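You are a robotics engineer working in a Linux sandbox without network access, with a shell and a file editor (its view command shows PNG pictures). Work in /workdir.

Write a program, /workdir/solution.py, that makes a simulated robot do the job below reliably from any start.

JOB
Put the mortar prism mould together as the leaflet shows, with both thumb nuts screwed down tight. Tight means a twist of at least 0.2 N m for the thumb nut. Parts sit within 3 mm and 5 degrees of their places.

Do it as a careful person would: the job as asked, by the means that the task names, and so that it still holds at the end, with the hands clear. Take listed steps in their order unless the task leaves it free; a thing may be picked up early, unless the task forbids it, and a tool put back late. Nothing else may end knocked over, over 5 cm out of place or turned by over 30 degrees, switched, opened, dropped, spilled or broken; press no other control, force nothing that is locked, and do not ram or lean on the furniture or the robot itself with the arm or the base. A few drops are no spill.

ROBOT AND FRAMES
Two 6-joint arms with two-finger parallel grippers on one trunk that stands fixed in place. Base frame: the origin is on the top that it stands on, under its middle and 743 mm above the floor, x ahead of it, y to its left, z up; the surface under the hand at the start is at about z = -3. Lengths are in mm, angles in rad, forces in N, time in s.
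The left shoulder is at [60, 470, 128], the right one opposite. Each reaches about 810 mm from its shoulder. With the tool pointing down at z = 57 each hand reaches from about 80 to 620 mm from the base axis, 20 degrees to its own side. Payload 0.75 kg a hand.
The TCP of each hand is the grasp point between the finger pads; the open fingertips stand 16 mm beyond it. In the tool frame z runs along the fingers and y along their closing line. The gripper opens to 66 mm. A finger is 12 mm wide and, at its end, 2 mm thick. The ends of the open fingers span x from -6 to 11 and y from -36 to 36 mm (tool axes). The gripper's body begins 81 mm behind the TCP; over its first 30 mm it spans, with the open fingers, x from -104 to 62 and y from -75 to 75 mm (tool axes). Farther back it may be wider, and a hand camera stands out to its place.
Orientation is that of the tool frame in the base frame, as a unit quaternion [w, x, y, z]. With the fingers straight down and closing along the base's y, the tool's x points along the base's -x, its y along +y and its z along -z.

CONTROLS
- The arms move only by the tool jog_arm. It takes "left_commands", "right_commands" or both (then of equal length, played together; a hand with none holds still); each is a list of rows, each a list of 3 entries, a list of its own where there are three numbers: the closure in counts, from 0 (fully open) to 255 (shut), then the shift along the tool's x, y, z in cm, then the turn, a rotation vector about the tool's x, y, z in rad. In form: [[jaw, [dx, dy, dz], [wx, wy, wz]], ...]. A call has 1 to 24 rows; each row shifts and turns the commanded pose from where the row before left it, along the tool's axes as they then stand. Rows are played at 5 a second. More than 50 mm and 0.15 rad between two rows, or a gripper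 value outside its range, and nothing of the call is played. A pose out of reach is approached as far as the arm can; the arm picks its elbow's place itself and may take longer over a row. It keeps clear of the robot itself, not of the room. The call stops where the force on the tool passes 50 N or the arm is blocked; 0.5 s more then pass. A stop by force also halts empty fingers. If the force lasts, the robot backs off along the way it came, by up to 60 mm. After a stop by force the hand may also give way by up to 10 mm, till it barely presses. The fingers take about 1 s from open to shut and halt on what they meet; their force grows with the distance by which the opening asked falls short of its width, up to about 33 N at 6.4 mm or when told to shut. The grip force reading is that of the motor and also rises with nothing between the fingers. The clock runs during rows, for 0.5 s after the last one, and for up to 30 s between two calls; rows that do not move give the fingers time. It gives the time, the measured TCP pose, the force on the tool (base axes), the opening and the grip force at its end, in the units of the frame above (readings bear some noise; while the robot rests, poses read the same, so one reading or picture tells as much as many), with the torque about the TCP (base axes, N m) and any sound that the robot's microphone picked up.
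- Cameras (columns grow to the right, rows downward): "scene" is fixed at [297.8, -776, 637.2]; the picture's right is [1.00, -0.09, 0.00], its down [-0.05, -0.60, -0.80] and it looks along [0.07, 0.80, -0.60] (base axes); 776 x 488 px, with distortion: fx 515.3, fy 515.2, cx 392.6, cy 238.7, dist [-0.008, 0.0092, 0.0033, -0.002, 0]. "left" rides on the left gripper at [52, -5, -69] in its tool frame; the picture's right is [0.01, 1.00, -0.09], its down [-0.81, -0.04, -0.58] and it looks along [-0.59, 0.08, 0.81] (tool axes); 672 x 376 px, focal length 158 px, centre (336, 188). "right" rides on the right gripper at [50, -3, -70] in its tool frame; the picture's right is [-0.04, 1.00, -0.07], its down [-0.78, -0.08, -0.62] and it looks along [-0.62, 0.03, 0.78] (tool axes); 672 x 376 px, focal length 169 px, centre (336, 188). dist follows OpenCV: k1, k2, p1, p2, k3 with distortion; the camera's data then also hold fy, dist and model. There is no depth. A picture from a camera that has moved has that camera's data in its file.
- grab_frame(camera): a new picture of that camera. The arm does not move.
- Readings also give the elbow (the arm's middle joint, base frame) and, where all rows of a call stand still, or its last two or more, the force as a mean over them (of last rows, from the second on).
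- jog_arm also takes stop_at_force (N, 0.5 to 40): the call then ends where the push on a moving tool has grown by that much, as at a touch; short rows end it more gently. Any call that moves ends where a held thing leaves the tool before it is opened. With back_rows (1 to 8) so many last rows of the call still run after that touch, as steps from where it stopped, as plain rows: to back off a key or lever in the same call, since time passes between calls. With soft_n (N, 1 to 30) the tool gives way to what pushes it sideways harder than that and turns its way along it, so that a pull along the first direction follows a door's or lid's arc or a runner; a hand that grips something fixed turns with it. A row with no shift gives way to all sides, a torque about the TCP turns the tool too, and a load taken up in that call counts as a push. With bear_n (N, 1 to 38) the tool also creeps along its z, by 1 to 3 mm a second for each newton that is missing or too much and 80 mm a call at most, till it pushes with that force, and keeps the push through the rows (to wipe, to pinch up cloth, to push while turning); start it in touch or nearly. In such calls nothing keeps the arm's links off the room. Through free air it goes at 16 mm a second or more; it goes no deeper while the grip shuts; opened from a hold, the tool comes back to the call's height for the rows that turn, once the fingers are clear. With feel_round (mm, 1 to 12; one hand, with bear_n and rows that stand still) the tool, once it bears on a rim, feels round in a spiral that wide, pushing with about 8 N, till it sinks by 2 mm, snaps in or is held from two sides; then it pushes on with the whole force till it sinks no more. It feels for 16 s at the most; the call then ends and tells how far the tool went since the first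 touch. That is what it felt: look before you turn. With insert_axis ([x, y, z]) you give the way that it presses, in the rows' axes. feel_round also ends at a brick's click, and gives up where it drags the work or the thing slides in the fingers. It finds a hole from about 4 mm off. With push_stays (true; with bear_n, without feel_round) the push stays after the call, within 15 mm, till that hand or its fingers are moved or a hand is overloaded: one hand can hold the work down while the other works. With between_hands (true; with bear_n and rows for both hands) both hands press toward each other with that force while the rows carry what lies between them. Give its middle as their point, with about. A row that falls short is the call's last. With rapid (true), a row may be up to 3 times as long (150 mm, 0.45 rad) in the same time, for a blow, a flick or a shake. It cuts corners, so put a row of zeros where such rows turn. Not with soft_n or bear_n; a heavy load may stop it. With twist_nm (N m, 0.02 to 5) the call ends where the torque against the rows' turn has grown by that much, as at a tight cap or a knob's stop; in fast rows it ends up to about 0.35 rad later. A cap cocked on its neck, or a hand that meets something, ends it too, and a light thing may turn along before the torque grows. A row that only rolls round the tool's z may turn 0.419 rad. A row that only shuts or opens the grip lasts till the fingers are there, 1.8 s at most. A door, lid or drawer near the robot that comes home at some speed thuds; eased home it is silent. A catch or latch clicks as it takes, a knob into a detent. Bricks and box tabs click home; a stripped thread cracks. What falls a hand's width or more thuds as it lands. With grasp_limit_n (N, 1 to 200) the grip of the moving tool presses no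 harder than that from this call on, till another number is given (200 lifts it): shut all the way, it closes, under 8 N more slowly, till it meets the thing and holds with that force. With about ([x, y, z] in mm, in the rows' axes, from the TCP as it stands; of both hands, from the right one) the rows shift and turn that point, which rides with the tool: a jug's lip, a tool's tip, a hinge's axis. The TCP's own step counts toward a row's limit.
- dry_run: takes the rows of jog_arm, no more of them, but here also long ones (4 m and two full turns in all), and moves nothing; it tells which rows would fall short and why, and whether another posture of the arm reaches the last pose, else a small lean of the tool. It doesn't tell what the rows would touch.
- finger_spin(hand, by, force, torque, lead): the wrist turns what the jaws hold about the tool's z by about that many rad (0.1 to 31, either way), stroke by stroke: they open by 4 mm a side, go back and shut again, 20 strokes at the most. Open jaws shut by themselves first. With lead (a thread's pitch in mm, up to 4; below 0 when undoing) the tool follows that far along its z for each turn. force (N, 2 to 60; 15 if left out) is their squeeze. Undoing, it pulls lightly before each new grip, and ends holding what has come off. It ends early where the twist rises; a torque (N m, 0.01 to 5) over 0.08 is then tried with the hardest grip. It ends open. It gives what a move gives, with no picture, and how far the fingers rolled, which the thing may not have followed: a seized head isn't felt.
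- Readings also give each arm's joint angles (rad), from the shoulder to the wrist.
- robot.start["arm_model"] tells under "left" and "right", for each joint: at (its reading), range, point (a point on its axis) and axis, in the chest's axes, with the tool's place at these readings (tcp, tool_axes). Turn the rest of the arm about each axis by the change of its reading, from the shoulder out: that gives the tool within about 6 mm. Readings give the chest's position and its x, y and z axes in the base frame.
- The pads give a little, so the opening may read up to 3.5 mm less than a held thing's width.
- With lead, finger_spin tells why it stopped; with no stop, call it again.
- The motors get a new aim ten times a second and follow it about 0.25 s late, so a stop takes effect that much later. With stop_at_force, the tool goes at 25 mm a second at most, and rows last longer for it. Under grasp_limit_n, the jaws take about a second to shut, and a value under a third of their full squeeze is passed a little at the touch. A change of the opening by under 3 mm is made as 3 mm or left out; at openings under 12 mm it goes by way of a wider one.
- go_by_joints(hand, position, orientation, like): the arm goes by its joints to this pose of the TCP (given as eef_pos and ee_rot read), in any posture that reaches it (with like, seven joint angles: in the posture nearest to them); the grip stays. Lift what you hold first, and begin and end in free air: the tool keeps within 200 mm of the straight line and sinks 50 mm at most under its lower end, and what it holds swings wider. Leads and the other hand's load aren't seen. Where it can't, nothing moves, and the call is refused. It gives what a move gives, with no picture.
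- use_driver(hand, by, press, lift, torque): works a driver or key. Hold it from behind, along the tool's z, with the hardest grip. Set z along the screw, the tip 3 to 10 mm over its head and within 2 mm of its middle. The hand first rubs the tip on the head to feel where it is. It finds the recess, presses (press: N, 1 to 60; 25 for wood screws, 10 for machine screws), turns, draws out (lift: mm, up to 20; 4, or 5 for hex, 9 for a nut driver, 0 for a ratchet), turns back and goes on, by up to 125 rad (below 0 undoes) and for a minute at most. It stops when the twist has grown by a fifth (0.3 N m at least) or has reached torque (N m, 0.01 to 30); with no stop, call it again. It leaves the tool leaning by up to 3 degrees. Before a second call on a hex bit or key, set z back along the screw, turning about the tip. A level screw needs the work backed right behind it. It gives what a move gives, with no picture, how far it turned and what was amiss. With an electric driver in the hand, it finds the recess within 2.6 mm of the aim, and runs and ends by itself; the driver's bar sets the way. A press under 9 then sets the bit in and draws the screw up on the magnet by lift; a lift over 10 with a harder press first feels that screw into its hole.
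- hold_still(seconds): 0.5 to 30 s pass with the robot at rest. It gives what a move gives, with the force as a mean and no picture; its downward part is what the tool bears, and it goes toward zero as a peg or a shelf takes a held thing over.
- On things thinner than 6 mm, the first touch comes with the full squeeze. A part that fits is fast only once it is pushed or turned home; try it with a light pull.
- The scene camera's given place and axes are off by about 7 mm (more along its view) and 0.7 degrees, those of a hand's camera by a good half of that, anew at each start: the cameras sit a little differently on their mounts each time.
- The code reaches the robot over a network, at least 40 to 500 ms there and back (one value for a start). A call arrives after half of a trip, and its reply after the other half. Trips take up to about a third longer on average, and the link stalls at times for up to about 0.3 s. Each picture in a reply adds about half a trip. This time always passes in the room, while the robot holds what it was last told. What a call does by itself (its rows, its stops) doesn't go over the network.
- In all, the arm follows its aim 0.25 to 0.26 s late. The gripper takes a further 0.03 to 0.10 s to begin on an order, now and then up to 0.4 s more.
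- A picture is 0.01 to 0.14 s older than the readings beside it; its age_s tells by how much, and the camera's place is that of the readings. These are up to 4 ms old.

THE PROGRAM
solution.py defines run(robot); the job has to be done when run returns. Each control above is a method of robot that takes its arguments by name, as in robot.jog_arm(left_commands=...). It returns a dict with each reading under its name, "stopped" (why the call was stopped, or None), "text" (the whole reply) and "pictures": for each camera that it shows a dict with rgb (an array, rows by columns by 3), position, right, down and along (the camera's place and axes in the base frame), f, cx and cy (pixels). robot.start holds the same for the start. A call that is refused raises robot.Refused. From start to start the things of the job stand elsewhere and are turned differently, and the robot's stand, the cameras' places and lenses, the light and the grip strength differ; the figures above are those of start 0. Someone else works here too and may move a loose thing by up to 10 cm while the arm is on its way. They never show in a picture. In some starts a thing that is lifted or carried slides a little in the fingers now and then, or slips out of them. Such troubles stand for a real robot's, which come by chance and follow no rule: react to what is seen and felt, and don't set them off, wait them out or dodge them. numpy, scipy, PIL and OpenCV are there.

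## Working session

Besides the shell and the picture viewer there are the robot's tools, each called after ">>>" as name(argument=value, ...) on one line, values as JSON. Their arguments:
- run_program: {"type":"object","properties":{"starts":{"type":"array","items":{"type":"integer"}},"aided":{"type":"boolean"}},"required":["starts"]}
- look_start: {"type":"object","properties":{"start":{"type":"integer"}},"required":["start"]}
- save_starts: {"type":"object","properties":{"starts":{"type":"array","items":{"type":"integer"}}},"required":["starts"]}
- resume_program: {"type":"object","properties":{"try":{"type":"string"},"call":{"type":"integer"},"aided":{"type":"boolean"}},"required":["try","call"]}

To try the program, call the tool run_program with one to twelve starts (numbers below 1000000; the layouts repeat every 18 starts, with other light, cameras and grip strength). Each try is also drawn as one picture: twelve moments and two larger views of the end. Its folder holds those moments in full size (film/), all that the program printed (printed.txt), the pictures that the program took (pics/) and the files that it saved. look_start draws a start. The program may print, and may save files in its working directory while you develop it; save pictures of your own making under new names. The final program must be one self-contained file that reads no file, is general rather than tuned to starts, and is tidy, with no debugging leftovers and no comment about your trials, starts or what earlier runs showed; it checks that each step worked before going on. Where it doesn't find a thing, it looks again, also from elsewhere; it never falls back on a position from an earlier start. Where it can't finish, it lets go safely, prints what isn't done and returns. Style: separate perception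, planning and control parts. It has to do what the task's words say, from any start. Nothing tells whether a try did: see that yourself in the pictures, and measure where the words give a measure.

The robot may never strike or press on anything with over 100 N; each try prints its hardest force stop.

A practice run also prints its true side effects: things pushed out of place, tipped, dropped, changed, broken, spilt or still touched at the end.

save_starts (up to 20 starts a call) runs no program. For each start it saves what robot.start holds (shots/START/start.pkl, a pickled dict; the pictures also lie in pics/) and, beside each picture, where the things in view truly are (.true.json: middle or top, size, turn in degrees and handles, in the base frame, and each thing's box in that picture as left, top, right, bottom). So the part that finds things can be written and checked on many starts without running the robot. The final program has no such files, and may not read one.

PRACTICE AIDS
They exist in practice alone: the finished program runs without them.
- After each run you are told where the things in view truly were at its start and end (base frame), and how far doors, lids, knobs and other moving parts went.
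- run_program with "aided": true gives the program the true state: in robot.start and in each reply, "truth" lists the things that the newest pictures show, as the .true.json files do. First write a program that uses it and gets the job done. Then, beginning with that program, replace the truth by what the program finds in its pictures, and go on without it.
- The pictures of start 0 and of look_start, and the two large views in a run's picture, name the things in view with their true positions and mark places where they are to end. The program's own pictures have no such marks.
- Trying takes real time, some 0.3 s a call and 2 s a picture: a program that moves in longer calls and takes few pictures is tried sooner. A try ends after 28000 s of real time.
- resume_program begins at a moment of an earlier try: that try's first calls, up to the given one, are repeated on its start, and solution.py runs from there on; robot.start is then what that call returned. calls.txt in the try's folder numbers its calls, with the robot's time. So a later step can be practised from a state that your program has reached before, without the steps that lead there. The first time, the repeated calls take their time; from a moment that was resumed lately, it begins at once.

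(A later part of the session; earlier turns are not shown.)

```bash
cd /workdir/dev; cat src/30_view.py src/35_search.py
```

```text
# ======================================================================================
# Perception
# ======================================================================================

GAMMA = 2.2


def camera_pose(picture):
    axes = np.column_stack([picture["right"], picture["down"], picture["along"]])
    return pose(Rotation.from_matrix(axes).as_matrix(), picture["position"])


def edge_field(image, floor, blur):
    """Per pixel, how clearly an edge runs there (0 to 1), as a vector at twice its normal's angle."""
    gx, gy = cv2.Sobel(image, -1, 1, 0) / 8, cv2.Sobel(image, -1, 0, 1) / 8
    xx, yy, xy = (gx * gx).sum(2), (gy * gy).sum(2), (gx * gy).sum(2)
    return cv2.GaussianBlur(np.dstack([xx - yy, 2 * xy]) / (xx + yy + floor)[..., None], (0, 0), blur)


def fall_field(image, floor, blur):
    """Per pixel, how clearly the value falls there (0 to 1), as a vector down the slope."""
    fall = -np.dstack([cv2.Sobel(image, -1, 1, 0), cv2.Sobel(image, -1, 0, 1)]) / 8
    square = (fall ** 2).sum(2, keepdims=True)
    return cv2.GaussianBlur(fall * np.sqrt(square) / (square + floor), (0, 0), blur)


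def normals_of(directions):
    return directions[..., ::-1] * (1, -1) / (np.linalg.norm(directions, axis=-1, keepdims=True) + 1e-12)


def doubled(normals):
    return np.stack([normals[..., 0] ** 2 - normals[..., 1] ** 2, 2 * normals.prod(-1)], -1)


class View:
    """A picture of a hand camera, with the arm's readings at that time."""

    def __init__(self, model, picture, opening):
        self.model, self.rgb, self.opening = model, picture["rgb"], opening
        self.focal, self.centre = picture["f"], np.array([picture["cx"], picture["cy"]]) - 0.5
        self.joints = model.solve(camera_pose(picture) @ inverse(model.given_mount))
        self.drift = model.drift
        self.wobble = Unknown(pose_spread(0.25, 0.25, 0.1 * DEG, 0.1 * DEG))
        self.light = cv2.GaussianBlur((self.rgb.astype(np.float32) / 255) ** GAMMA, (0, 0), 0.6)
        logs = np.log(cv2.GaussianBlur(self.rgb.astype(np.float32), (0, 0), 0.6) + 15)
        self.brass = logs[..., 1] - logs[..., 2]     # highest on the nuts, whatever the shading
        self.warmth = logs[..., 0] - logs[..., 2]    # lowest on steel and paper
        self.clear = self.mask_fingers()
        self.strange, self.steel = self.clear, None  # see Scene.sort_pixels

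    def mask_fingers(self):
        """Mark the pixels that show the room rather than the hand."""
        height, width = self.rgb.shape[:2]
        hand = np.zeros((height, width), np.uint8)
        for side in (-1, 1):
            corners = self.project(carry(self.frames()[1], finger_corners(self.opening, side)))
            knee, heel = corners[0], corners[-1]
            outline = np.vstack([corners, heel + (0, height), (knee[0] + side * width, 2 * height),
                                 knee + (side * width, -0.05 * width)])
            cv2.fillPoly(hand, [outline.round().astype(np.int32)], 1)
        hand[[0, -1]] = hand[:, [0, -1]] = 1
        return cv2.dilate(hand, np.ones((5, 5), np.uint8)) == 0

    def unknowns(self):
        return self.model.unknowns() + [self.drift, self.wobble]

    def tool(self):
        return self.model.tool(self.joints, self.drift) @ twist(self.wobble.value)

    def frames(self):
        """The matrices that lead into the camera's frame: from the base frame, and from the tool frame."""
        mount = self.model.mount()
        return inverse(np.array([self.tool() @ mount, mount]))

    def project(self, points):
        return points[..., :2] / np.maximum(points[..., 2:], 1) * self.focal + self.centre

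    def lookup(self, image, pixels):
        index = np.clip(np.round(pixels), 0, (image.shape[1] - 1, image.shape[0] - 1)).astype(int)
        return image[index[..., 1], index[..., 0]]

    def pixels(self, points):
        return self.project(carry(self.frames()[0], points))

    def at_height(self, pixels, heights):
        """Where the rays through these pixels meet those heights."""
        camera = inverse(self.frames()[0])
        rays = np.insert((pixels - self.centre) / self.focal, 2, 1, -1) @ camera[:3, :3].T
        return camera[:3, 3] + rays * ((heights - camera[2, 3]) / np.minimum(rays[..., 2], -1e-3))[..., None]

    @cached_property
    def edge_field(self):
        return edge_field(255 * self.light ** (1 / GAMMA), 40, 1.5) * self.clear[..., None]

    @cached_property
    def brass_field(self):
        return fall_field(self.brass, 1e-3, 1.5) * self.clear[..., None]

    @cached_property
    def segments(self):
        """The straight edges in the picture, as pairs of pixels."""
        images = cv2.cvtColor(self.rgb, cv2.COLOR_RGB2GRAY), (200 * self.warmth + 70).clip(0, 255).astype(np.uint8)
        found = [cv2.createLineSegmentDetector().detect(image)[0] for image in images]
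        ends = np.vstack([np.zeros((0, 2, 2))] + [lines.reshape(-1, 2, 2) for lines in found if lines is not None])
        return ends[(np.linalg.norm(ends[:, 0] - ends[:, 1], axis=1) > 25) & self.lookup(self.clear, ends.mean(1))]

    def explained(self, parts):
        """Mark the pixels on the edges of these parts."""
        mask = np.zeros(self.clear.shape, np.uint8)
        for part in parts:
            if not part.held:
                _, pixels, normals, _ = self.visible_edges(part, parts)
                dashes = pixels[:, None] + normals_of(normals)[:, None] * [[-3], [3]]
                cv2.polylines(mask, list(dashes.round().astype(np.int32)), False, 1, 2)
        return mask > 0

    def strange_segments(self):
        return self.segments[self.lookup(self.strange, np.linspace(self.segments[:, 0], self.segments[:, 1], 12)).mean(0) > 0.4]

    def support(self, pixels, normals, brass=False):
        """How well the picture bears out new edges with these normals at these pixels, from -1 to 1."""
        field, way = (self.brass_field, normals) if brass else (self.edge_field, doubled(normals))
        return (self.lookup(field, pixels) * way).sum(-1) * self.lookup(self.strange, pixels)

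    def shows(self, points, others):
        """Which of these points are in sight."""
        shown, eye = self.lookup(self.clear, self.pixels(points)), inverse(self.frames()[0])[:3, 3]
        for other in others:
            back = inverse(other.matrix())
            shown[shown] = ~other.shape.hides(carry(back, points[shown]), carry(back, eye), 10 * (other.name not in KIT))
        return shown

    def visible_edges(self, part, others=()):
        """The part's edge samples in sight: their points, pixels, normals in the picture and trust."""
        frames = self.frames()
        matrix = frames[int(part.held)] @ part.matrix()
        eye = inverse(matrix)[:3, 3]
        samples = part.shape.edges(eye)
        seen = carry(matrix, samples[:, :3])
        pixels = self.project(seen)
        keep = self.lookup(self.clear, pixels) & (seen[:, 2] > 20) & ~part.shape.hides(samples[:, :3], eye, -0.03)
        for other in others:
            if other is not part and keep.any() and (not other.held or other.parent is self.model):
                back = inverse(frames[int(other.held)] @ other.matrix())
                keep[keep] = ~other.shape.hides(carry(back, 0.98 * seen[keep]), back[:3, 3], 1.0)
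        normals = normals_of(self.project(carry(matrix, samples[keep, :3] + 0.1 * samples[keep, 3:6])) - pixels[keep])
        edges = samples[keep, :3], pixels[keep], normals, samples[keep, 6]
        if not part.shape.brass:
            return edges
        inside, outside = (part.shape.hides(carry(inverse(matrix), 3 * seen[keep] + step * normals @ np.eye(2, 3)), eye, 0)
                           for step in (-3, 3))
        normals[outside] *= -1
        return tuple(values[inside != outside] for values in edges)

    def find_edges(self, pixels, normals, reach, brass=False):
        """Look for an edge along each normal; gives its offset and how clear it is (0 to 1)."""
        steps = np.arange(-reach - 1, reach + 1.01, 0.5)
        line = pixels[:, None] + steps[:, None] * normals[:, None]
        aside = 0.8 * normals[:, None, ::-1] * (1, -1)
        profile = sum(cv2.remap(self.brass if brass else self.light, (line + k * aside).astype(np.float32), None,
                                cv2.INTER_CUBIC, borderMode=cv2.BORDER_REPLICATE) for k in (-1, 0, 1)) / 3
        fall = profile[:, :-2] - profile[:, 2:]
        slope = fall.clip(0) if brass else np.linalg.norm(fall, axis=2)
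        gain = 330 if brass else 255 / GAMMA * profile[:, 2:-2].mean(2).clip(0.004) ** (1 / GAMMA - 1)
        before, here, after, steps = slope[:, :-2], slope[:, 1:-1], slope[:, 2:], steps[2:-2]
        contrast = gain * here * ((here >= before) & (here > after) & self.lookup(self.clear, line[:, 2:-2]))
        best = (contrast / (contrast + 15) * np.exp(-0.5 * (steps / (0.6 * reach)) ** 2)).argmax(1)
        before, here, after, contrast = (a[np.arange(len(best)), best] for a in (before, here, after, contrast))
        peak = (0.25 * (before - after) / np.minimum(before - 2 * here + after, -1e-9)).clip(-0.3, 0.3)
        return steps[best] + peak, contrast ** 2 / (contrast ** 2 + 100)


def agreement(views, part, others=(), within=0.8, doubt=10.0):
    """The share of a part's edges in sight that the pictures show where they should be; less if they are few."""
    found, count = 0.0, doubt
    for view in views:
        _, pixels, normals, trust = view.visible_edges(part, others)
        if len(pixels):
            offsets, clearness = view.find_edges(pixels, normals, 2.5, part.shape.brass)
            found += (trust * clearness * (np.abs(offsets) < within * (1 + 0.5 * part.shape.brass))).sum()
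            count += trust.sum()
    return found / count


def in_sight(view, part, others=()):
    """How much of a part's edges a picture can show."""
    return view.visible_edges(part, others)[3].sum()


def novelty(views, part, others):
    """The share of a part's edges in sight that are not those of other parts."""
    new, count = 0.0, 1e-9
    for view in views:
        _, pixels, _, trust = view.visible_edges(part, others)
        new += trust[~view.lookup(view.explained(others), pixels)].sum()
        count += trust.sum()
    return new / count


def near(views, part, count=5):
    """The views that show much of a part from nearby, the best first."""
    distances = {view: norm(view.tool()[:3, 3] - part.middle()) for view in views}
    worths = {view: view.lookup(view.clear, view.pixels(part.outline())).mean() / (distance + 90) ** 2
              for view, distance in distances.items() if distance < 430}
    return sorted(filter(worths.get, worths), key=worths.get, reverse=True)[:count]


def slopes(function, unknowns, columns):
    """A function's value and its slopes by those of its unknowns that have columns, per unit of spread."""
    value, used, rates = function(), [], []
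    for unknown in dict.fromkeys(unknowns):
        for index, column in enumerate(columns.get(unknown, ())):
            kept = unknown.value[index]
            unknown.value[index] += 1e-3 * unknown.spread[index]
            rates.append((function() - value) / 1e-3)
            unknown.value[index] = kept
            used.append(column)
    return value, used, np.reshape(rates, (len(used),) + value.shape)


def fit(sightings, unknowns, others=(), reaches=(4, 3, 2, 2, 1.5)):
    """Adjust the unknowns till the parts' edges lie on those in the pictures.

    Sightings are pairs of a view and a part; the others may hide them. Each reach is one round
    of looking for edges that many pixels off. Gives the unknowns' covariance.
    """
    ends = np.cumsum([len(unknown.value) for unknown in unknowns])
    columns = {unknown: range(end - len(unknown.value), end) for unknown, end in zip(unknowns, ends)}
    for reach in reaches:
        cameras = {view: slopes(view.frames, view.unknowns(), columns) for view in {s[0] for s in sightings}}
        bodies = {part: slopes(part.matrix, part.unknowns(), columns) for part in {s[1] for s in sightings}}
        blocks = []
        for view, part in sightings:
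            points, pixels, normals, trust = view.visible_edges(part, others)
            if len(points) < 4:
                continue
            offsets, clearness = view.find_edges(pixels, normals, reach, part.shape.brass)
            (frames, view_columns, frame_rates), (body, part_columns, body_rates) = cameras[view], bodies[part]
            frame = frames[int(part.held)]
            seen = carry(frame @ body, points)
            pull = np.c_[normals, -(normals * seen[:, :2]).sum(1) / seen[:, 2]] * view.focal / seen[:, 2:]
            by_entry = (pull[:, :, None] * np.c_[points, np.ones(len(points))][:, None]).reshape(-1, 12)
            rates = np.concatenate([frame_rates[:, int(part.held)] @ body, frame @ body_rates])
            blocks.append((view_columns + part_columns, by_entry @ rates[:, :3].reshape(-1, 12).T,
                           offsets, trust * clearness / 0.5 ** 2, part.shape.brass))
        strain = np.concatenate([(u.value - u.expected) / u.spread for u in unknowns])
        step = np.zeros(ends[-1])
        for width in (0.8, 0.4, 0.3, 0.3):
            normal, right = np.eye(ends[-1]), -strain
            for used, rows, offsets, weights, brass in blocks:
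                weights = weights / (1 + ((offsets - rows @ step[used]) / (width * reach)) ** 2) ** 2
                weighted = rows.T * weights
                if brass:                    # colour bleeds, so an outline that is wider all round tells little
                    weighted -= np.outer(weighted.sum(1), weights) / (weights.sum() + 10)
                normal[np.ix_(used, used)] += weighted @ rows
                right[used] += weighted @ offsets
            step = np.linalg.solve(normal, right)
        for unknown in unknowns:
            unknown.value += step[columns[unknown]] * unknown.spread
    spread = np.concatenate([unknown.spread for unknown in unknowns])
    return inverse(normal) * np.outer(spread, spread)


def best_shift(view, parts, others, radius):
    """The shift in pixels at which some parts' edges best match the picture's."""
    shifts, marks = np.array(list(itertools.product(np.arange(-radius, radius + 1, 2), repeat=2))), 0
    for part in parts:
        _, pixels, normals, trust = view.visible_edges(part, others)
        marks += view.support(pixels + shifts[:, None], normals, part.shape.brass) @ trust
    return shifts[marks.argmax()]


def best_of(unknowns, guesses, improve, judge):
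    """Improve each guess at the first unknown and keep the outcome that is judged best; gives its mark."""
    start, outcomes = [unknown.value.copy() for unknown in unknowns], []
    for guess in guesses:
        for unknown, value in zip(unknowns, [guess] + start[1:]):
            unknown.value = np.array(value, float)
        improve()
        outcomes.append((judge(), [unknown.value for unknown in unknowns]))
    mark, values = max(outcomes, key=lambda outcome: outcome[0])
    for unknown, value in zip(unknowns, values):
        unknown.value = value
    return mark


def fit_mount(model, pictures, opening):
    """Find the camera's place on the hand from its fingers, which stay sharp in a blend of pictures."""
    blend = dict(pictures[0], rgb=np.mean([picture["rgb"] for picture in pictures], 0))
    view = View(model, blend, opening)
    view.clear[3:-3, 3:-3] = True
    fingers = Part("fingers", Unknown(1, 1), model, np.eye(4), np.ones(6), fingers_shape(opening))
    best_of([model.mount_error], itertools.product((-5, 0, 5), (-5, 0, 5), (-20, -10, 0, 10, 20), [0], [0], [0]),
            lambda: fit([(view, fingers)], [model.mount_error], (), (14, 10, 8, 5, 3, 2)),
            lambda: agreement([view], fingers, within=0.4))
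    return view, fingers



def straight_lines(views, end_heights, lengths, region):
    """The pictures' straight edges, but for those of known parts, as lines in the room, best first.

    Each gets that pair of heights for its ends which the other pictures bear out best.
    """
    lines = []
    for view in views:
        ends = view.at_height(view.strange_segments()[:, None], np.array(end_heights))
        middle = ends[:, len(end_heights) // 2]
        length = np.linalg.norm(middle[:, 0] - middle[:, 1], axis=1)
        ends = ends[(lengths[0] < length) & (length < lengths[1]) & region(middle.mean(1))]
        support = np.zeros(ends.shape[:2])
        for other in views:
            first, last = np.moveaxis(other.pixels(ends), 2, 0)
            support += other.support(np.linspace(first, last, 10)[1:-1], normals_of(last - first)).mean(0)
        lines += [(marks.max() * norm(np.subtract(*pairs[marks.argmax()])), pairs[marks.argmax()])
                  for marks, pairs in zip(support, ends)]
    return [line for _, line in sorted(lines, key=lambda entry: -entry[0])]


def poses_on_lines(shape, size, lines, rolls):
    """The poses that lay one of a shape's ridges on one of the lines, end on end, rolled about it."""
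    on_lines = [along(*line[::way]) for line in lines for way in (1, -1)]
    on_ridges = [turn(x=way * roll) @ inverse(along(*size * np.array(ridge[::way])))
                 for ridge in shape.ridges for way in (1, -1) for roll in rolls]
    return (np.reshape(on_lines, (-1, 1, 4, 4)) @ np.array(on_ridges)).reshape(-1, 4, 4)


def rough_marks(views, shape, size, poses):
    """For many poses at once, how well the pictures bear out a steel shape's edges."""
    samples = shape.samples[shape.samples[:, 6] > 0.3][::3]
    points, ahead = (size * (samples[:, :3] + step * samples[:, 3:6]) @ poses[:, :3, :3].transpose(0, 2, 1)
                     + poses[:, None, :3, 3] for step in (0, 1))
    marks = np.zeros(len(poses))
    for view in views:
        pixels = view.pixels(points)
        marks += view.support(pixels, normals_of(view.pixels(ahead) - pixels)).clip(0) @ samples[:, 6]
    return marks


def brass_spots(views, height, region, count):
    """The places at this height that are brassier than nearly all round them, best first."""
    grid = np.insert(np.mgrid[0:720:4.0, -660:660:4.0].transpose(1, 2, 0), 2, height, -1)
    ring = [(round(7 * math.cos(angle)), round(7 * math.sin(angle))) for angle in np.arange(8) * math.pi / 4]
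    total, weight = np.zeros(grid.shape[:2]), np.full(grid.shape[:2], 0.5)
    for view in views:
        pixels = view.pixels(grid)
        brass = cv2.blur(view.lookup(view.brass, pixels).clip(np.median(view.brass[view.clear])), (3, 3))
        around = np.sort([np.roll(brass, step, (0, 1)) for step in ring], 0)[-3]
        seen = np.abs(view.lookup(view.steel, pixels)) * (250 / np.linalg.norm(grid - view.tool()[:3, 3], axis=2).clip(200)) ** 3
        total += seen * (brass - around)
        weight += seen
    contrast = total / weight * region(grid)
    peaks = np.argwhere((contrast == cv2.dilate(contrast, np.ones((9, 9), np.uint8))) & (contrast > 0))
    return [grid[tuple(peak)] for peak in sorted(peaks, key=lambda peak: -contrast[tuple(peak)])[:count]]


def nut_marks(views, size, poses):
    """For many poses at once, how well the pictures bear out a nut's brass flanks and ends."""
    heights = np.array([2, 10, 17, 24, 31, 40, 44, 49])[:, None]
    radii = np.array([FLANGE_RADIUS] + [SHAFT_RADIUS] * 4 + [HEAD_RADIUS] * 3)[:, None]
    axis, mouth, marks = poses[:, None, :3, 2], poses[:, None, :3, 3], np.zeros(len(poses))
    for view in views:
        aside = np.cross(axis, mouth - inverse(view.frames()[0])[:3, 3])
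        aside /= np.linalg.norm(aside, axis=2, keepdims=True)
        for offset, outward in ((heights * axis + radii * aside, aside), (heights * axis - radii * aside, -aside),
                                (NUT_TOP * axis, axis), (0 * axis, -axis)):
            pixels = view.pixels(mouth + size * offset)
            normals = view.pixels(mouth + size * offset + outward) - pixels
            marks += view.support(pixels, normals / (np.linalg.norm(normals, axis=2, keepdims=True) + 1e-9), True).sum(1)
    return marks


def ranked(poses, marks_of, middle):
    """The poses by their marks, with no more than a few at one place."""
    poses = poses[np.argsort(-marks_of(poses))]
    cells, counts = map(tuple, np.round((poses @ np.r_[middle, 1])[:, :2] / 25)), defaultdict(itertools.count)
    return poses[[next(counts[cell]) < 5 for cell in cells]]


def best_variants(poses, variants, marks_of):
    """For each pose, the best of these changes to it."""
    changed = poses[:, None] @ np.array(variants)
    return changed[np.arange(len(poses)), marks_of(changed.reshape(-1, 4, 4)).reshape(-1, len(variants)).argmax(1)]


def nuts_about(views, size, spot):
    """Poses of a nut that has one end at this spot, shaken into line with the pictures."""
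    views = [view for view in views if view.lookup(view.clear, view.pixels(spot)) and norm(view.tool()[:3, 3] - spot) < 430]
    marks_of, random, middle = partial(nut_marks, views, size), np.random.default_rng(0), shift(z=size * NUT_TOP / 2)
    ways = [turn(), turn(y=math.pi)] + [turn(z=yaw * DEG) @ turn(y=85 * DEG) for yaw in range(0, 360, 20)]
    poses = best_variants(shift(*spot) @ np.array(ways),
                          [shift(0, y, -z * size) for y in (-5, 0, 5) for z in (2, 10, 34, 40, 46)], marks_of)
    for reach in (3.0, 2.5, 1.5):
        shakes = reach * random.normal(0, [1, 1, 1, 0.04, 0.04, 0], (40, 6))
        poses = best_variants(poses, [turn()] + [middle @ twist(six) @ inverse(middle) for six in shakes], marks_of)
    return poses
```

```bash
cd /workdir/dev; cat src/40_scene.py
```

```text
FLAT = pose_spread(4, 0.1, 0.05 * DEG, 3 * DEG)        # how well a part on a flat top is known
LOOSE = pose_spread(4, 3, 6 * DEG, 6 * DEG)            # a part that may lean on something
UPRIGHT = pose_spread(4, 0.5, 0.2 * DEG, 3 * DEG)
SEATED = pose_spread(2, 2, 1.5 * DEG, 1.5 * DEG)
PLAY = {PLATE: pose_spread(0.3, 0.1, 0.1 * DEG, 0.5 * DEG), NUT: pose_spread(0.3, 3, 1 * DEG, 1 * DEG),
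        DIVIDER: np.array([1.5, 0.4, 0.1, 1 * DEG, 0.05 * DEG, 0.3 * DEG]), BASE: FLAT * (0.4, 0.4, 1, 1, 1, 0.3)}
IN_HAND = np.array([3, 0.4, 3, 1 * DEG, 5 * DEG, 1 * DEG])
SUNK = IN_HAND * (0.003, 1, 1, 0.2, 0.002, 1)          # a held divider shows only one end, which tells its depth
TIPPED = IN_HAND * (0.003, 1, 0.003, 0.2, 1, 1)        # ... or its pitch
SEEN = 0.45                                            # the agreement at which a part counts as seen
SURE = 0.55                                            # ... and as found


def on_bench(points):
    return (60 < points[..., 0]) & (points[..., 0] < 700) & (np.abs(points[..., 1]) < 640)


def near_on_bench(about, radius, points):
    return on_bench(points) & (np.linalg.norm(points[..., :2] - about[:2], axis=-1) < radius)


def mid_bench(points):
    return on_bench(points) & (np.abs(points[..., 1]) < 360)


class Scene:
    """What is known of the bench and the things on it."""

    def __init__(self):
        self.bench, self.scale = Bench(), Unknown(0.06, 1.0)
        self.base, self.parts, self.grey = None, [], {}
        self.fixtures = [Part("robot", Unknown(1, 1), self.bench, local, FLAT, shape) for local, shape in ROBOT_BODIES]

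    @property
    def size(self):
        return self.scale.value[0]

    def obstacles(self):
        return [part for part in self.parts if not part.held] + self.fixtures

    def named(self, name):
        return [part for part in self.parts if part.name == name]

    def loose(self, name):
        return [part for part in self.named(name) if not part.fitted]

    def missing(self):
        return [name for name, count in KIT.items() for _ in range(count - len(self.named(name)))]

    def lying_nut(self):
        """A nut on its side about the origin, with its head toward x."""
        return shift(z=12.3 * self.size) @ turn(y=85.5 * DEG) @ shift(z=-NUT_TOP / 2 * self.size)

    def new_part(self, name, where, spread, scale=None):
        return Part(name, scale or self.scale, self.bench, inverse(self.bench.pose()) @ where, spread)

    def free_seats(self, name):
        taken = [part.seat for part in self.named(name)]
        return [seat for index, seat in enumerate(seats(self.base, name)) if index not in taken]

    def register(self, part):
        """Note a part's seat if it has one, and what that or the top under it says about its pose."""
        where, middle, places = part.pose(), shift(*part.size * part.shape.middle), seats(self.base, part.name)
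        if part.name == DIVIDER and where[2, 2] < 0:
            where = where @ middle @ turn(x=math.pi) @ inverse(middle)
        part.seat = next((index for index, seat in enumerate(places) if is_in(part, seat)), None)
        parent = self.base if self.base.distance(part.middle()[None] * (1, 1, 0))[0] < 0 else self.bench
        spread = PLAY[part.name] if part.fitted else UPRIGHT if lean(where) < 9 * DEG else LOOSE
        if part.fitted and part.name != NUT:
            where = place_pose(places[part.seat])
        elif spread is UPRIGHT:
            where = shift(*part.middle()) @ turn(z=heading(where[:, 0])) @ inverse(middle)
        part.place(parent, inverse(parent.pose()) @ where, spread)

    def is_plausible(self, views, shape, poses):
        """For many poses at once, whether the shape has room there, rests on something and has the right colour."""
        inner, outer = (self.size * (shape.skin[:, :3] - depth * shape.skin[:, 3:]) @ poses[:, :3, :3].transpose(0, 2, 1)
                        + poses[:, None, :3, 3] for depth in (3.0, 0.0))
        height = inner[..., 2].min(1) - self.bench.height.value[0]
        plausible = height > (-9 if shape.brass else -2)
        if not shape.brass:
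            upward = poses[:, 2, :3] @ shape.skin[:, 3:].T > 0.65
            plausible &= sum((view.lookup(view.steel, view.pixels(outer)) * upward).sum(1) for view in views) > 0
        gap = np.min([part.distance(inner[plausible].reshape(-1, 3)) for part in self.parts if not part.held], 0)
        gap = gap.reshape(-1, len(shape.skin)).min(1)
        plausible[plausible] = (gap > -1) & (np.minimum(height[plausible], gap - 12 * (not shape.brass)) < 16)
        return plausible

    def spot_base(self, view):
        """The base as one picture shows it, before the arm's errors are known; or None."""
        shape, top = SHAPES[BASE], self.bench.height.value[0] + BASE_THICKNESS
        lines = [line for z in (-20, 0, 20) for line in straight_lines([view], [(top + z, top + z)], (90, 330), mid_bench)]
        poses = poses_on_lines(shape, self.size, lines, [0])
        face = np.array(list(itertools.product(range(-120, 121, 30), range(-75, 76, 30), [0], [1])))
        pixels = view.pixels((face @ poses.transpose(0, 2, 1))[..., :3])
        grey = view.warmth < np.percentile(view.warmth[view.clear], (5, 70)).mean()
        plain = view.lookup(view.clear & grey & (np.linalg.norm(view.edge_field, axis=2) < 0.2), pixels).mean(1)
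        found = []
        for index in np.argsort(-plain * rough_marks([view], shape, self.size, poses))[:6]:
            base = self.new_part(BASE, poses[index], pose_spread(20, 20, 4 * DEG, 5 * DEG))
            fit([(view, base)], [base.error], (), (12, 9, 6, 4, 3, 2))
            if plain[index] > 0.5 and in_sight(view, base) > 130 and agreement([view], base) > 0.65:
                found.append(base)
        return max(found, key=lambda base: agreement([view], base) * in_sight(view, base), default=None)

    def find_base(self, views):
        """Place the base and bring the views that show it well into line with it; gives each hand's nearest."""
        spotted = {view: base for view in views if (base := self.spot_base(view))}
        if len(spotted) < 2:
            raise Trouble("the base isn't to be seen")
        middle = np.median([base.middle() for base in spotted.values()], 0)
        yaw = heading(min(spotted.values(), key=lambda base: norm(base.middle() - middle)).pose()[:, 0])
        local = shift(*middle[:2], BASE_THICKNESS * self.size) @ turn(z=yaw)
        self.base = Part(BASE, self.scale, self.bench, local, FLAT * (10, 10, 1, 1, 1, 3))
        self.parts, aligned = [self.base] + [part for part in self.parts if part.held], []
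        for (view, base), half in itertools.product(spotted.items(), (0, math.pi)):
            miss = self.base.pose() @ turn(z=half) @ inverse(base.pose())
            if norm(base.middle() - self.base.middle()) < 70 and norm(rotation_vector(miss)) < 14 * DEG:
                drift = twist(view.drift.value) @ inverse(view.tool()) @ miss @ view.tool()
                view.drift.value = np.r_[drift[:3, 3], rotation_vector(drift)]
                aligned.append(view)
        aligned.sort(key=lambda view: norm(view.tool()[:3, 3] - middle))
        return [view for model in {view.model for view in aligned} for view in [v for v in aligned if v.model is model][:4]]

    def calibrate(self, views, finger_sightings):
        """Fit the arms' errors, the kit's scale and all parts to the views together."""
        models = dict.fromkeys(view.model for view in views)
        parts = [part for part in self.parts if not part.held]
        unknowns = ([self.scale, self.bench.height] + [part.error for part in parts] + [view.drift for view in views]
                    + [unknown for model in models for unknown in model.unknowns()])
        sightings = [(view, part) for part in parts for view in near(views, part, 12)]
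        fit(finger_sightings + sightings, unknowns, self.parts, (3, 4, 3, 2, 2, 1.5))

    def recalibrate(self, views, finger_sightings):
        """Calibrate with each view back where its arm's errors put it, in case it has held on to wrong edges."""
        for view in views:
            view.drift.value[:] = 0
        self.calibrate(views, finger_sightings)

    def find_leaflet(self, views):
        """The leaflet stands in the hands' way."""
        level, found = self.bench.height.value[0] + 7, []
        lines = straight_lines(views, [(level, level)], (100, 520), lambda points: on_bench(points) & (points[..., 0] > 380))
        for size in (0.92, 1.0, 1.08):
            poses = poses_on_lines(SHAPES[LEAFLET], size, lines[:40], [LEAFLET_SLOPE])
            for index in np.argsort(-rough_marks(views, SHAPES[LEAFLET], size, poses))[:3]:
                leaflet = self.new_part(LEAFLET, poses[index], pose_spread(20, 1, 0.05 * DEG, 3 * DEG), Unknown(0.06, size))
                fit([(view, leaflet) for view in views], [leaflet.error, leaflet.scale], (), (10, 7, 4, 3))
                found.append((agreement(views, leaflet, within=2.0), leaflet))
        mark, leaflet = max(found, key=lambda entry: entry[0], default=(0, None))
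        say('   leaflet', np.array([m for m, _ in found]).round(2).tolist())  # DEV
        self.fixtures += [leaflet] * int(mark > SEEN)

    def add_rack(self):
        """The dividers stand on a low board that reaches out ahead of them."""
        dividers = [part for part in self.loose(DIVIDER) if part.parent is self.bench and part.local()[2, 3] > 4]
        if len(dividers) > 2 and all(fixture.name != RACK for fixture in self.fixtures):
            x, y, _ = np.median([part.middle() for part in dividers], 0)
            yaw = np.median([math.atan(math.tan(heading(part.pose()[:, 0]))) for part in dividers])
            self.fixtures.append(Part(RACK, self.scale, self.bench, shift(x, y) @ turn(z=yaw), FLAT))

    def learn_colours(self, views):
        """Each camera has its own cast: find the warmth that parts steel from the bench."""
        grid = np.insert(np.mgrid[80:600:12, -500:500:12].reshape(2, -1).T, 2, 0, 1)
        on_base = self.base.distance(grid) < 0
        for model in {view.model for view in views}:
            warmth = np.array([view.lookup(np.where(view.clear, view.warmth, np.nan), view.pixels(grid))
                               for view in views if view.model is model])
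            self.grey[model] = 0.3 * np.nanmedian(warmth[:, on_base]) + 0.7 * np.nanmedian(warmth[:, ~on_base])

    def sort_pixels(self, view):
        """Mark a view's pixels as steel (1) or not (-1) where they show the bench, and where an edge would be new."""
        height, width = view.clear.shape
        points = view.at_height(np.mgrid[2:width:4, 2:height:4].T, self.bench.height.value[0])
        free = on_bench(points) & view.shows(points, [fixture for fixture in self.fixtures if fixture.name != RACK])
        free = cv2.resize(free.astype(np.int8), (width, height), interpolation=cv2.INTER_NEAREST)
        view.steel = np.where(view.warmth < self.grey[view.model], free, -free)
        view.strange = (free > 0) & ~view.explained(self.parts)

    def guesses(self, name, views, region, tumbled):
        """Poses in which the pictures may show a part, best first."""
        level, shape = self.bench.height.value[0], SHAPES[name]
        if name == NUT:
            spots = [spot for z in (14, 26, 44, 58) for spot in brass_spots(views, level + z, region, 5)]
            poses = np.reshape([nuts_about(views, self.size, spot) for spot in spots], (-1, 4, 4))
            return ranked(poses[self.is_plausible(views, shape, poses)], partial(nut_marks, views, self.size), shape.middle)
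        if tumbled:
            heights = list(itertools.product(level + np.arange(0, 101, 4), repeat=2))
            lines = straight_lines(views, heights, (55, 230), region)
            poses = poses_on_lines(shape, self.size, lines[:40], np.arange(0, 360, 15) * DEG)
        else:
            heights = [(level + (WALL_HEIGHT + z) * self.size,) * 2 for z in (0, RACK_TOP, BASE_THICKNESS)]
            poses = poses_on_lines(shape, self.size, straight_lines(views, heights, (55, 200), region)[:250], [0])
            poses = poses[poses[:, 2, 3] < level + 20]
        marks_of = partial(rough_marks, views, shape, self.size)
        poses = ranked(poses[self.is_plausible(views, shape, poses)], marks_of, shape.middle)[:200]
        lengthwise = [shift(*step * unit(np.subtract(*shape.ridges[0]))) for step in range(-30, 31, 2)]
        return ranked(best_variants(poses, lengthwise, marks_of), marks_of, shape.middle)

    def candidates(self, name, views, region, tumbled):
        """Parts fitted to the pictures from the free seats and the best guesses that differ, a few at each place."""
        tried = []
        for where in itertools.chain(map(place_pose, self.free_seats(name)), self.guesses(name, views, region, tumbled)):
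            part = self.new_part(name, where, LOOSE if tumbled else UPRIGHT)
            gaps = [other.distance(carry(part.matrix(), part.shape.skin[:, :3])) for other in tried]
            if sum(gap.min() < 8 for gap in gaps) < 4 + 6 * tumbled and all(gap.max() > 3 for gap in gaps):
                tried.append(self.new_part(name, where, LOOSE))
                fit([(view, part) for view in near(views, part)], [part.error], self.parts, (6, 4, 3, 2, 1.5))
                yield part
            if len(tried) > 24 + 3 * len(self.missing()):
                return

    def evidence(self, views, part):
        """How much the pictures speak for a new part; it is there if that is above zero."""
        close = near(views, part)
        if not self.is_plausible(close, part.shape, part.pose()[None])[0]:
            return 0.0
        return (agreement(close, part, self.parts, 1.1, 25) - SURE) * part.shape.samples[:, 6].sum()

    def search(self, views, names, tumbled, region=on_bench):
        """Look for missing parts of these names: standing upright, or however they may lie."""
        names = [name for name in names if name in self.missing()]
        for view in views * bool(names):
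            self.sort_pixels(view)
        found = [part for name in names for part in self.candidates(name, views, region, tumbled)]
        say('   search', tumbled, names, len(found), [(p.name[0], round(float(self.evidence(views, p) / p.shape.samples[:, 6].sum() + SURE), 2), p.middle().round().tolist()) for p in sorted(found, key=lambda p: -(self.evidence(views, p) or -999))[:3]]) if found else 0  # DEV
        for part in sorted(found, key=lambda part: -self.evidence(views, part)):
            if part.name in self.missing() and self.evidence(views, part) > 0 and novelty(near(views, part), part, self.parts) > 0.55:
                say('     new', part.name, part.middle(), 'lean %.0f' % (lean(part.pose()) / DEG), 'novelty %.2f' % novelty(near(views, part), part, self.parts), '%.2f' % agreement(near(views, part), part, self.parts))  # DEV
                self.parts.append(part)
                self.register(part)

    def review(self, views):
        """Fit the parts in sight to these views, and forget those that aren't there."""
        shown = [part for part in self.parts if not part.held
                 and sum(in_sight(view, part, self.parts) for view in near(views, part)) > (70 if part.name == NUT else 130)]
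        for part in shown:
            part.place(part.parent, part.local(), SEATED if part.fitted else FLAT if part is self.base else part.error.spread)
        fit([(view, part) for part in shown for view in near(views, part)],
            [view.drift for view in views] + [part.error for part in shown], self.parts, (5, 4, 3, 2, 2, 1.5))
        for part in shown:
            mark = agreement(near(views, part), part, self.parts, 1.1)
            say('     review', part.name, part.seat, part.middle(), '%.2f' % mark, fmt(part.error.value))  # DEV
            if mark < (SEEN if part.fitted or part is self.base else SURE):
                self.parts.remove(part)
            elif part is not self.base:
                self.register(part)

    def establish(self, views, finger_sightings):
        """Find the arms' errors and all things anew, from views of the whole bench."""
        self.calibrate(self.find_base(views), finger_sightings)
        self.recalibrate(views, finger_sightings)
        self.learn_colours(views)
        self.find_leaflet(views)
        for _ in range(2):
            self.search(views, (PLATE, DIVIDER), False)
            self.recalibrate(views, finger_sightings)
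        self.add_rack()
        self.search(views, (NUT,), True)
        self.review(views)

    def least_seen(self, views, about):
        """The place that most needs another look: one that these views show badly, not far from a point."""
        grid = np.insert(np.mgrid[110:600:15.0, -540:541:15.0].reshape(2, -1).T, 2, self.bench.height.value[0] + 26, 1)
        things = self.obstacles()
        grid = grid[np.min([thing.distance(grid) for thing in things], 0) > 10.5]
        seen = sum(view.shows(grid, things) * (260 / (np.linalg.norm(grid - view.tool()[:3, 3], axis=1) + 90)) ** 3 for view in views)
        return grid[np.argmin(seen + (np.linalg.norm(grid - about, axis=1) / 260) ** 2)]

    @staticmethod
    def tipping(view, part):
        """Fit the pitch of a held divider anew. Gives the change, which is above zero if its unseen end has risen."""
        part.place(part.parent, part.pose(), TIPPED)
        best_of([part.error], [(0, 0, 0, 0, pitch * DEG, 0) for pitch in (0, -3, 3, -6, 6, -10, 10, -14, 14)],
                partial(fit, [(view, part)], [part.error], (), (4, 3, 2, 1.5)), partial(agreement, [view], part))
        note('tip', view, namedtuple('S', 'parts')([part]), fmt(part.error.value))  # DEV
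        return part.error.value[4]

    def refit(self, views, part):
        """Fit a part anew, which may lie some way off in the last view; the base with all that is fitted on it.

        Gives the agreement.
        """
        view, group = views[-1], [part] + [other for other in self.parts if other.fitted and other.parent is part]
        unknowns = [member.error for member in group] + ([] if part.held else [view.drift] + [v.wobble for v in views])
        frame = view.frames()[int(part.held)]
        to_parent = inverse(frame if part.held else frame @ part.parent.pose())[:3, :3]
        depth = carry(frame, part.middle() if part.held else np.r_[view.tool()[:2, 3], part.middle()[2]])[2]
        step = to_parent @ np.r_[best_shift(view, group, self.parts, 16), 0] * depth / view.focal
        guesses = [part.error.value.copy(), part.error.value + np.r_[step * (part.error.spread[:3] > 1), 0, 0, 0]]

        def judge():
            weights = np.array([in_sight(view, member, self.parts) for member in group]) + 1e-9
            return np.average([agreement([view], member, self.parts) for member in group], weights=weights)

        return best_of(unknowns, guesses, partial(fit, list(itertools.product(views, group)), unknowns, self.parts,
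                                                  (7, 5, 4, 3, 2, 1.5)), judge)
```

```bash
cd /workdir/dev; cat src/50_plan.py
```

```text
# ======================================================================================
# Planning
# ======================================================================================

# One hand takes a part by a grasp (the tool's pose in the part's frame) of some kind, and sets it on a place.
Move = namedtuple("Move", "side kind part grasp place")

FULL_OPENING = 66.0
HOVER, LOW_HOVER = 75.0, 45.0
MOVE_COST = 4.0
# Where the left hand looks at first (the right one likewise): x, y, the camera's height and its yaw.
SURVEY = ((250, 440, 290, 1.4), (430, 400, 290, 0.0), (420, 200, 290, -0.9), (230, 350, 270, -0.7), (250, 240, 280, 0.6),
          (300, 130, 240, 2.3), (360, 0, 290, 1.2), (300, -20, 330, 0.0), (240, -40, 250, -0.9), (290, 40, 260, -2.2))


def approach_opening(part):
    return GRIP_WIDTH[part.name] * part.size + (16 if part.name == NUT else 20)


def nut_grasp(size, yaw, tilt):
    """Taken from its side, the head lies near the fingertips, so that they keep off the bench."""
    head = shift(z=size * (NUT_TOP + HEAD_BOTTOM) / 2)
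    return head @ down(yaw) @ turn(y=tilt) @ (shift(z=-4) if abs(tilt) < 30 * DEG else shift(-2, 0, -8))


def grasps(part, where):
    """The ways to hold a part that rests in this pose: (kind, grasp, dislike).

    Grasps of one kind hold the part alike, since they differ only by its symmetry.
    """
    if part.name == NUT:
        yaws = [(yaw * DEG, 0.0) for yaw in range(0, 360, 30)]
        if abs(where[2, 2]) < 0.8:
            yaws = [(heading(where[2]) + (half + roll) * DEG, (roll / 10) ** 2) for half in (0, 180) for roll in range(-18, 19, 9)]
        for tilt in (0, 10, -10, 20, -20, 45, -45, 52, -52, 60, -60, 75, -75, 90, -90, 110, -110):
            yield from ((tilt, nut_grasp(part.size, yaw, tilt * DEG), dislike) for yaw, dislike in yaws)
        return
    wall = shift(z=(WALL_HEIGHT - 9) * part.size)
    if part.name == PLATE:
        wall = wall @ shift((WALL_INNER + WALL_OUTER) / 2 * part.size) @ turn(z=math.pi / 2)
    for flip, tilt in itertools.product((0, 1), range(-40, 41, 10)):
        grasp = wall @ down(flip * math.pi) @ turn(y=tilt * DEG) @ shift(-3)
        yield (flip * (part.name == PLATE), tilt), grasp, ((tilt - 15) / 35) ** 2


def hand_balls(opening):
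    """Balls (x, y, z, radius) in the tool frame that cover fingers, rail, camera and housing."""
    balls = []
    for z, back, front, thick in ((14, -3, 10, 2), (7, -5, 11, 5), (0, -6, 13, 8), (-10, -9, 15, 12),
                                  (-22, -13, 17, 18), (-35, -18, 20, 23), (-50, -24, 32, 23), (-65, -26, 45, 23)):
        for x in np.linspace(back, front, 2 + (front - back) // 15):
            balls += [(x, side * (opening / 2 + y), z, 1.5 - z / 15) for side in (-1, 1) for y in (0, thick)]
    balls += [(x, y, -96, 24) for x in (-12, 18) for y in range(-60, 61, 24)]
    balls += [(56, y, -77, 22) for y in (-12, 12)]
    balls += [(-90, 0, -108, 28), (-82, 0, -135, 38), (-50, 0, -125, 34), (0, 0, -135, 45), (0, 0, -170, 45)]
    return np.array(balls)


class Planner:
    """Chooses hands, grasps, stops on the way and paths that keep clear of everything."""

    def __init__(self, scene, models):
        self.scene, self.models = scene, models

    def room(self, model, postures, balls, ignored=None):
        """For each posture, the gap between the arm with these balls on its tool and the nearest thing."""
        points = []
        for joints in postures:
            elbow, wrist = model.chain(joints)[2][[2, 4]]
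            points.append(np.vstack([carry(model.tool(joints), balls[:, :3]), np.linspace(wrist, elbow, 7)]))
        points = np.vstack(points)
        gaps = [thing.distance(points) for thing in self.scene.obstacles() if thing is not ignored]
        gaps = np.min(gaps + [points[:, 2] - self.scene.bench.height.value], 0)
        return (gaps.reshape(len(postures), -1) - np.r_[balls[:, 3], [45] * 7]).min(1)

    @staticmethod
    def headroom(model, tool):
        """How far the tool can go straight up."""
        for height in np.arange(HOVER, 0, -10):
            if model.leeway(model.joints_for(shift(z=height) @ tool)) > 0:
                return height
        return 0.0

    def holds(self, part, place):
        """The best hold of each hand and kind on a part at this place: {(side, kind): (cost, grasp)}."""
        where, balls, best = place_pose(place), hand_balls(approach_opening(part)), {}
        choices = [(kind, grasp, dislike) for kind, grasp, dislike in grasps(part, where) if (where @ grasp)[2, 2] < -0.4]
        if part.name == NUT and place.entry:
            choices = [(tilt, grasp, 1.5 * math.sqrt(abs(tilt))) for tilt, grasp, _ in choices if abs(tilt) < 30]
        for side, model in self.models.items():
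            found, postures = [], []
            for kind, grasp, dislike in choices:
                if norm(carry(where @ grasp, (0, 0, -model.lengths[2])) - model.shoulder) > sum(model.lengths[:2]) + 20:
                    continue
                path = [model.joints_for(shift(z=z) @ where @ grasp) for z in (0, max(LOW_HOVER, place.entry + 20))]
                leeway = min(model.leeway(joints) for joints in path)
                if leeway > 0.02:
                    strain = WEIGHT[part.name] / 6 * (norm((where[:3, 3] - model.shoulder)[:2]) / 600) ** 4
                    found.append((kind, grasp, dislike + strain + 4 * math.exp(-leeway / 0.18)))
                    postures += path
            gaps = self.room(model, postures, balls, part).reshape(-1, 2).min(1) if found else []
            for (kind, grasp, cost), gap in zip(found, gaps):
                cost += 2 * math.exp(-gap / 3)
                if gap > -7 and cost < best.get((side, kind), (math.inf,))[0]:
                    best[side, kind] = cost, grasp
        return best

    def is_free(self, part, place):
        """Whether a part has room at a place."""
        points = carry(place_pose(place), part.size * part.shape.samples[::3, :3])
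        return all(thing.distance(points).min() > (3 if place.entry else 22) for thing in self.scene.obstacles()
                   if thing not in (part, place.parent) and not (place.entry and (thing.fitted or thing.name not in KIT)))

    def rests(self, part, count):
        """Free places to set a part down, so as to take it anew or with the other hand."""
        scene, random = self.scene, np.random.default_rng(0)
        attitudes = [np.eye(4)] + [scene.lying_nut()] * (part.name == NUT)
        places = [Place(scene.base, shift(x, y), 0) for x in (-25, 25) for y in (-55, 0, 55) if part.name == NUT]
        for _ in range(60 * count):
            x, y, yaw = random.uniform(110, 480), random.normal(0, 150), random.uniform(0, 2 * math.pi)
            places.append(Place(scene.bench, shift(x, y) @ turn(z=yaw) @ attitudes[len(places) % len(attitudes)], 0))
        return list(itertools.islice(filter(partial(self.is_free, part), places), count))

    def route(self, part, first_holds, goals, direct=True):
        """The cheapest way from one of the first holds to one of the goals: its cost and its moves."""
        places = [None] + [goal for goal in goals if self.is_free(part, goal)]
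        holds, count = [first_holds] + [self.holds(part, place) for place in places[1:]], len(places) - 1
        cost, moves = self.cheapest(part, places, holds, count, direct)
        if cost > 2 * MOVE_COST + 2 and holds[0] and any(holds[1:]):
            rests = self.rests(part, 40)
            cost, moves = self.cheapest(part, places + rests, holds + [self.holds(part, r) for r in rests], count, direct)
        return cost, moves

    def stroke(self, model, joints, nut):
        """The wrist's roll at the start and the end of a stroke that turns a nut from this posture.

        A tool that has to lean gets short strokes, in which its pads stay nearly flat on the head.
        """
        rolls = np.linspace(model.limits[5, 0] + 0.2, model.limits[5, 1] - 0.2, 60)
        postures = [np.r_[joints[:5], roll] for roll in rolls]
        level = np.array([abs(model.tool(posture)[2, 1]) for posture in postures]) < math.sin(9 * DEG)
        gaps = self.room(model, postures, hand_balls(approach_opening(nut))[12:], nut)
        runs = [list(run) for good, run in itertools.groupby(range(len(rolls)), lambda k: level[k] and gaps[k] > 0) if good]
        if not runs:
            raise Trouble("the hand has no room to turn the nut")
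        return rolls[max(runs, key=lambda run: len(run) - 2 * abs(rolls[run].mean() - joints[5]))][[0, -1]]

    @staticmethod
    def cheapest(part, places, holds, goal_count, direct):
        """Dijkstra's search from the first place to one of the goals, which come next in the list."""
        frontier, closed = {0: (0.0, [])}, set()
        while frontier:
            here = min(frontier, key=lambda index: frontier[index][0])
            cost, moves = frontier.pop(here)
            if 0 < here <= goal_count:
                return cost, moves
            closed.add(here)
            for there in set(range(0 if here or direct else goal_count + 1, len(places))) - closed:
                for key in holds[here].keys() & holds[there].keys():
                    (taking, grasp), (setting, other) = holds[here][key], holds[there][key]
                    total = cost + MOVE_COST + taking + setting
                    if total < frontier.get(there, (math.inf,))[0]:
                        place = places[there]._replace(local=places[there].local @ other @ inverse(grasp))
                        frontier[there] = total, moves + [Move(*key, part, grasp, place)]
        return math.inf, []

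    def viewpoint(self, model, target, height, yaw):
        """A posture whose camera looks at the target from that height, as steeply as the arm can; or None."""
        out = unit((target - model.shoulder) * (1, 1, 0))
        for back in range(0, 400, 15):
            tilt = np.cross(out, UP) * 0.7 * math.atan2(back, height)
            tool = (shift(*target + height * UP - back * out) @ turn(*tilt) @ down(heading(out) + yaw)
                    @ shift(*-model.given_mount[:3, 3]))
            joints = model.joints_for(tool)
            if model.leeway(joints) > 0.15 and self.room(model, [joints], hand_balls(FULL_OPENING))[0] > 30:
                return joints
        return None

    @staticmethod
    def gate(model, joints, height, radius):
        """The posture with the tool raised to a height and the wrist drawn in to a radius."""
        tool = model.reckoned(joints)
        out = (carry(tool, (0, 0, -model.lengths[2])) - model.shoulder) * (1, 1, 0)
        step = UP * max(20, height - tool[2, 3]) - unit(out) * max(0, norm(out) - radius)
        return model.solve(shift(*step) @ tool).clip(model.limits[:, 0] + 0.1, model.limits[:, 1] - 0.1)

    def path(self, model, start, end, opening, load):
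        """Postures that lead from start to end with room to spare."""
        balls = hand_balls(opening)
        if load:
            balls = np.vstack([balls, np.pad(load.outline(), ((0, 0), (0, 1)))])
        paths = [[end]]
        for height, radius in ((140, 540), (170, 470), (210, 380), (260, 480), (150, 300)):
            first, last = (self.gate(model, joints, height, radius) for joints in (start, end))
            paths += [[first, end], [last, end], [first, last, end]]
        at_ends, best = self.room(model, [start, end], balls), (-math.inf, None)
        for path in paths:
            postures = np.vstack([np.linspace(a, b, 3 + int(joint_distance(a, b) / 30)) for a, b in zip([start] + path, path)])
            if min(model.leeway(joints) for joints in path[:-1] or [end]) < min(0, model.leeway(end)):
                continue
            wanted = [min(25, at_ends[0] - 3 + 0.1 * joint_distance(start, joints),
                          at_ends[1] - 3 + 0.1 * joint_distance(end, joints)) for joints in postures]
            spare = (self.room(model, postures, balls) - wanted).min()
            if spare >= 0:
                return path
            best = max(best, (spare, path), key=lambda outcome: outcome[0])
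        if best[0] < -18:
            raise Trouble(f"the {model.side} arm has no free way")
        return best[1]
```

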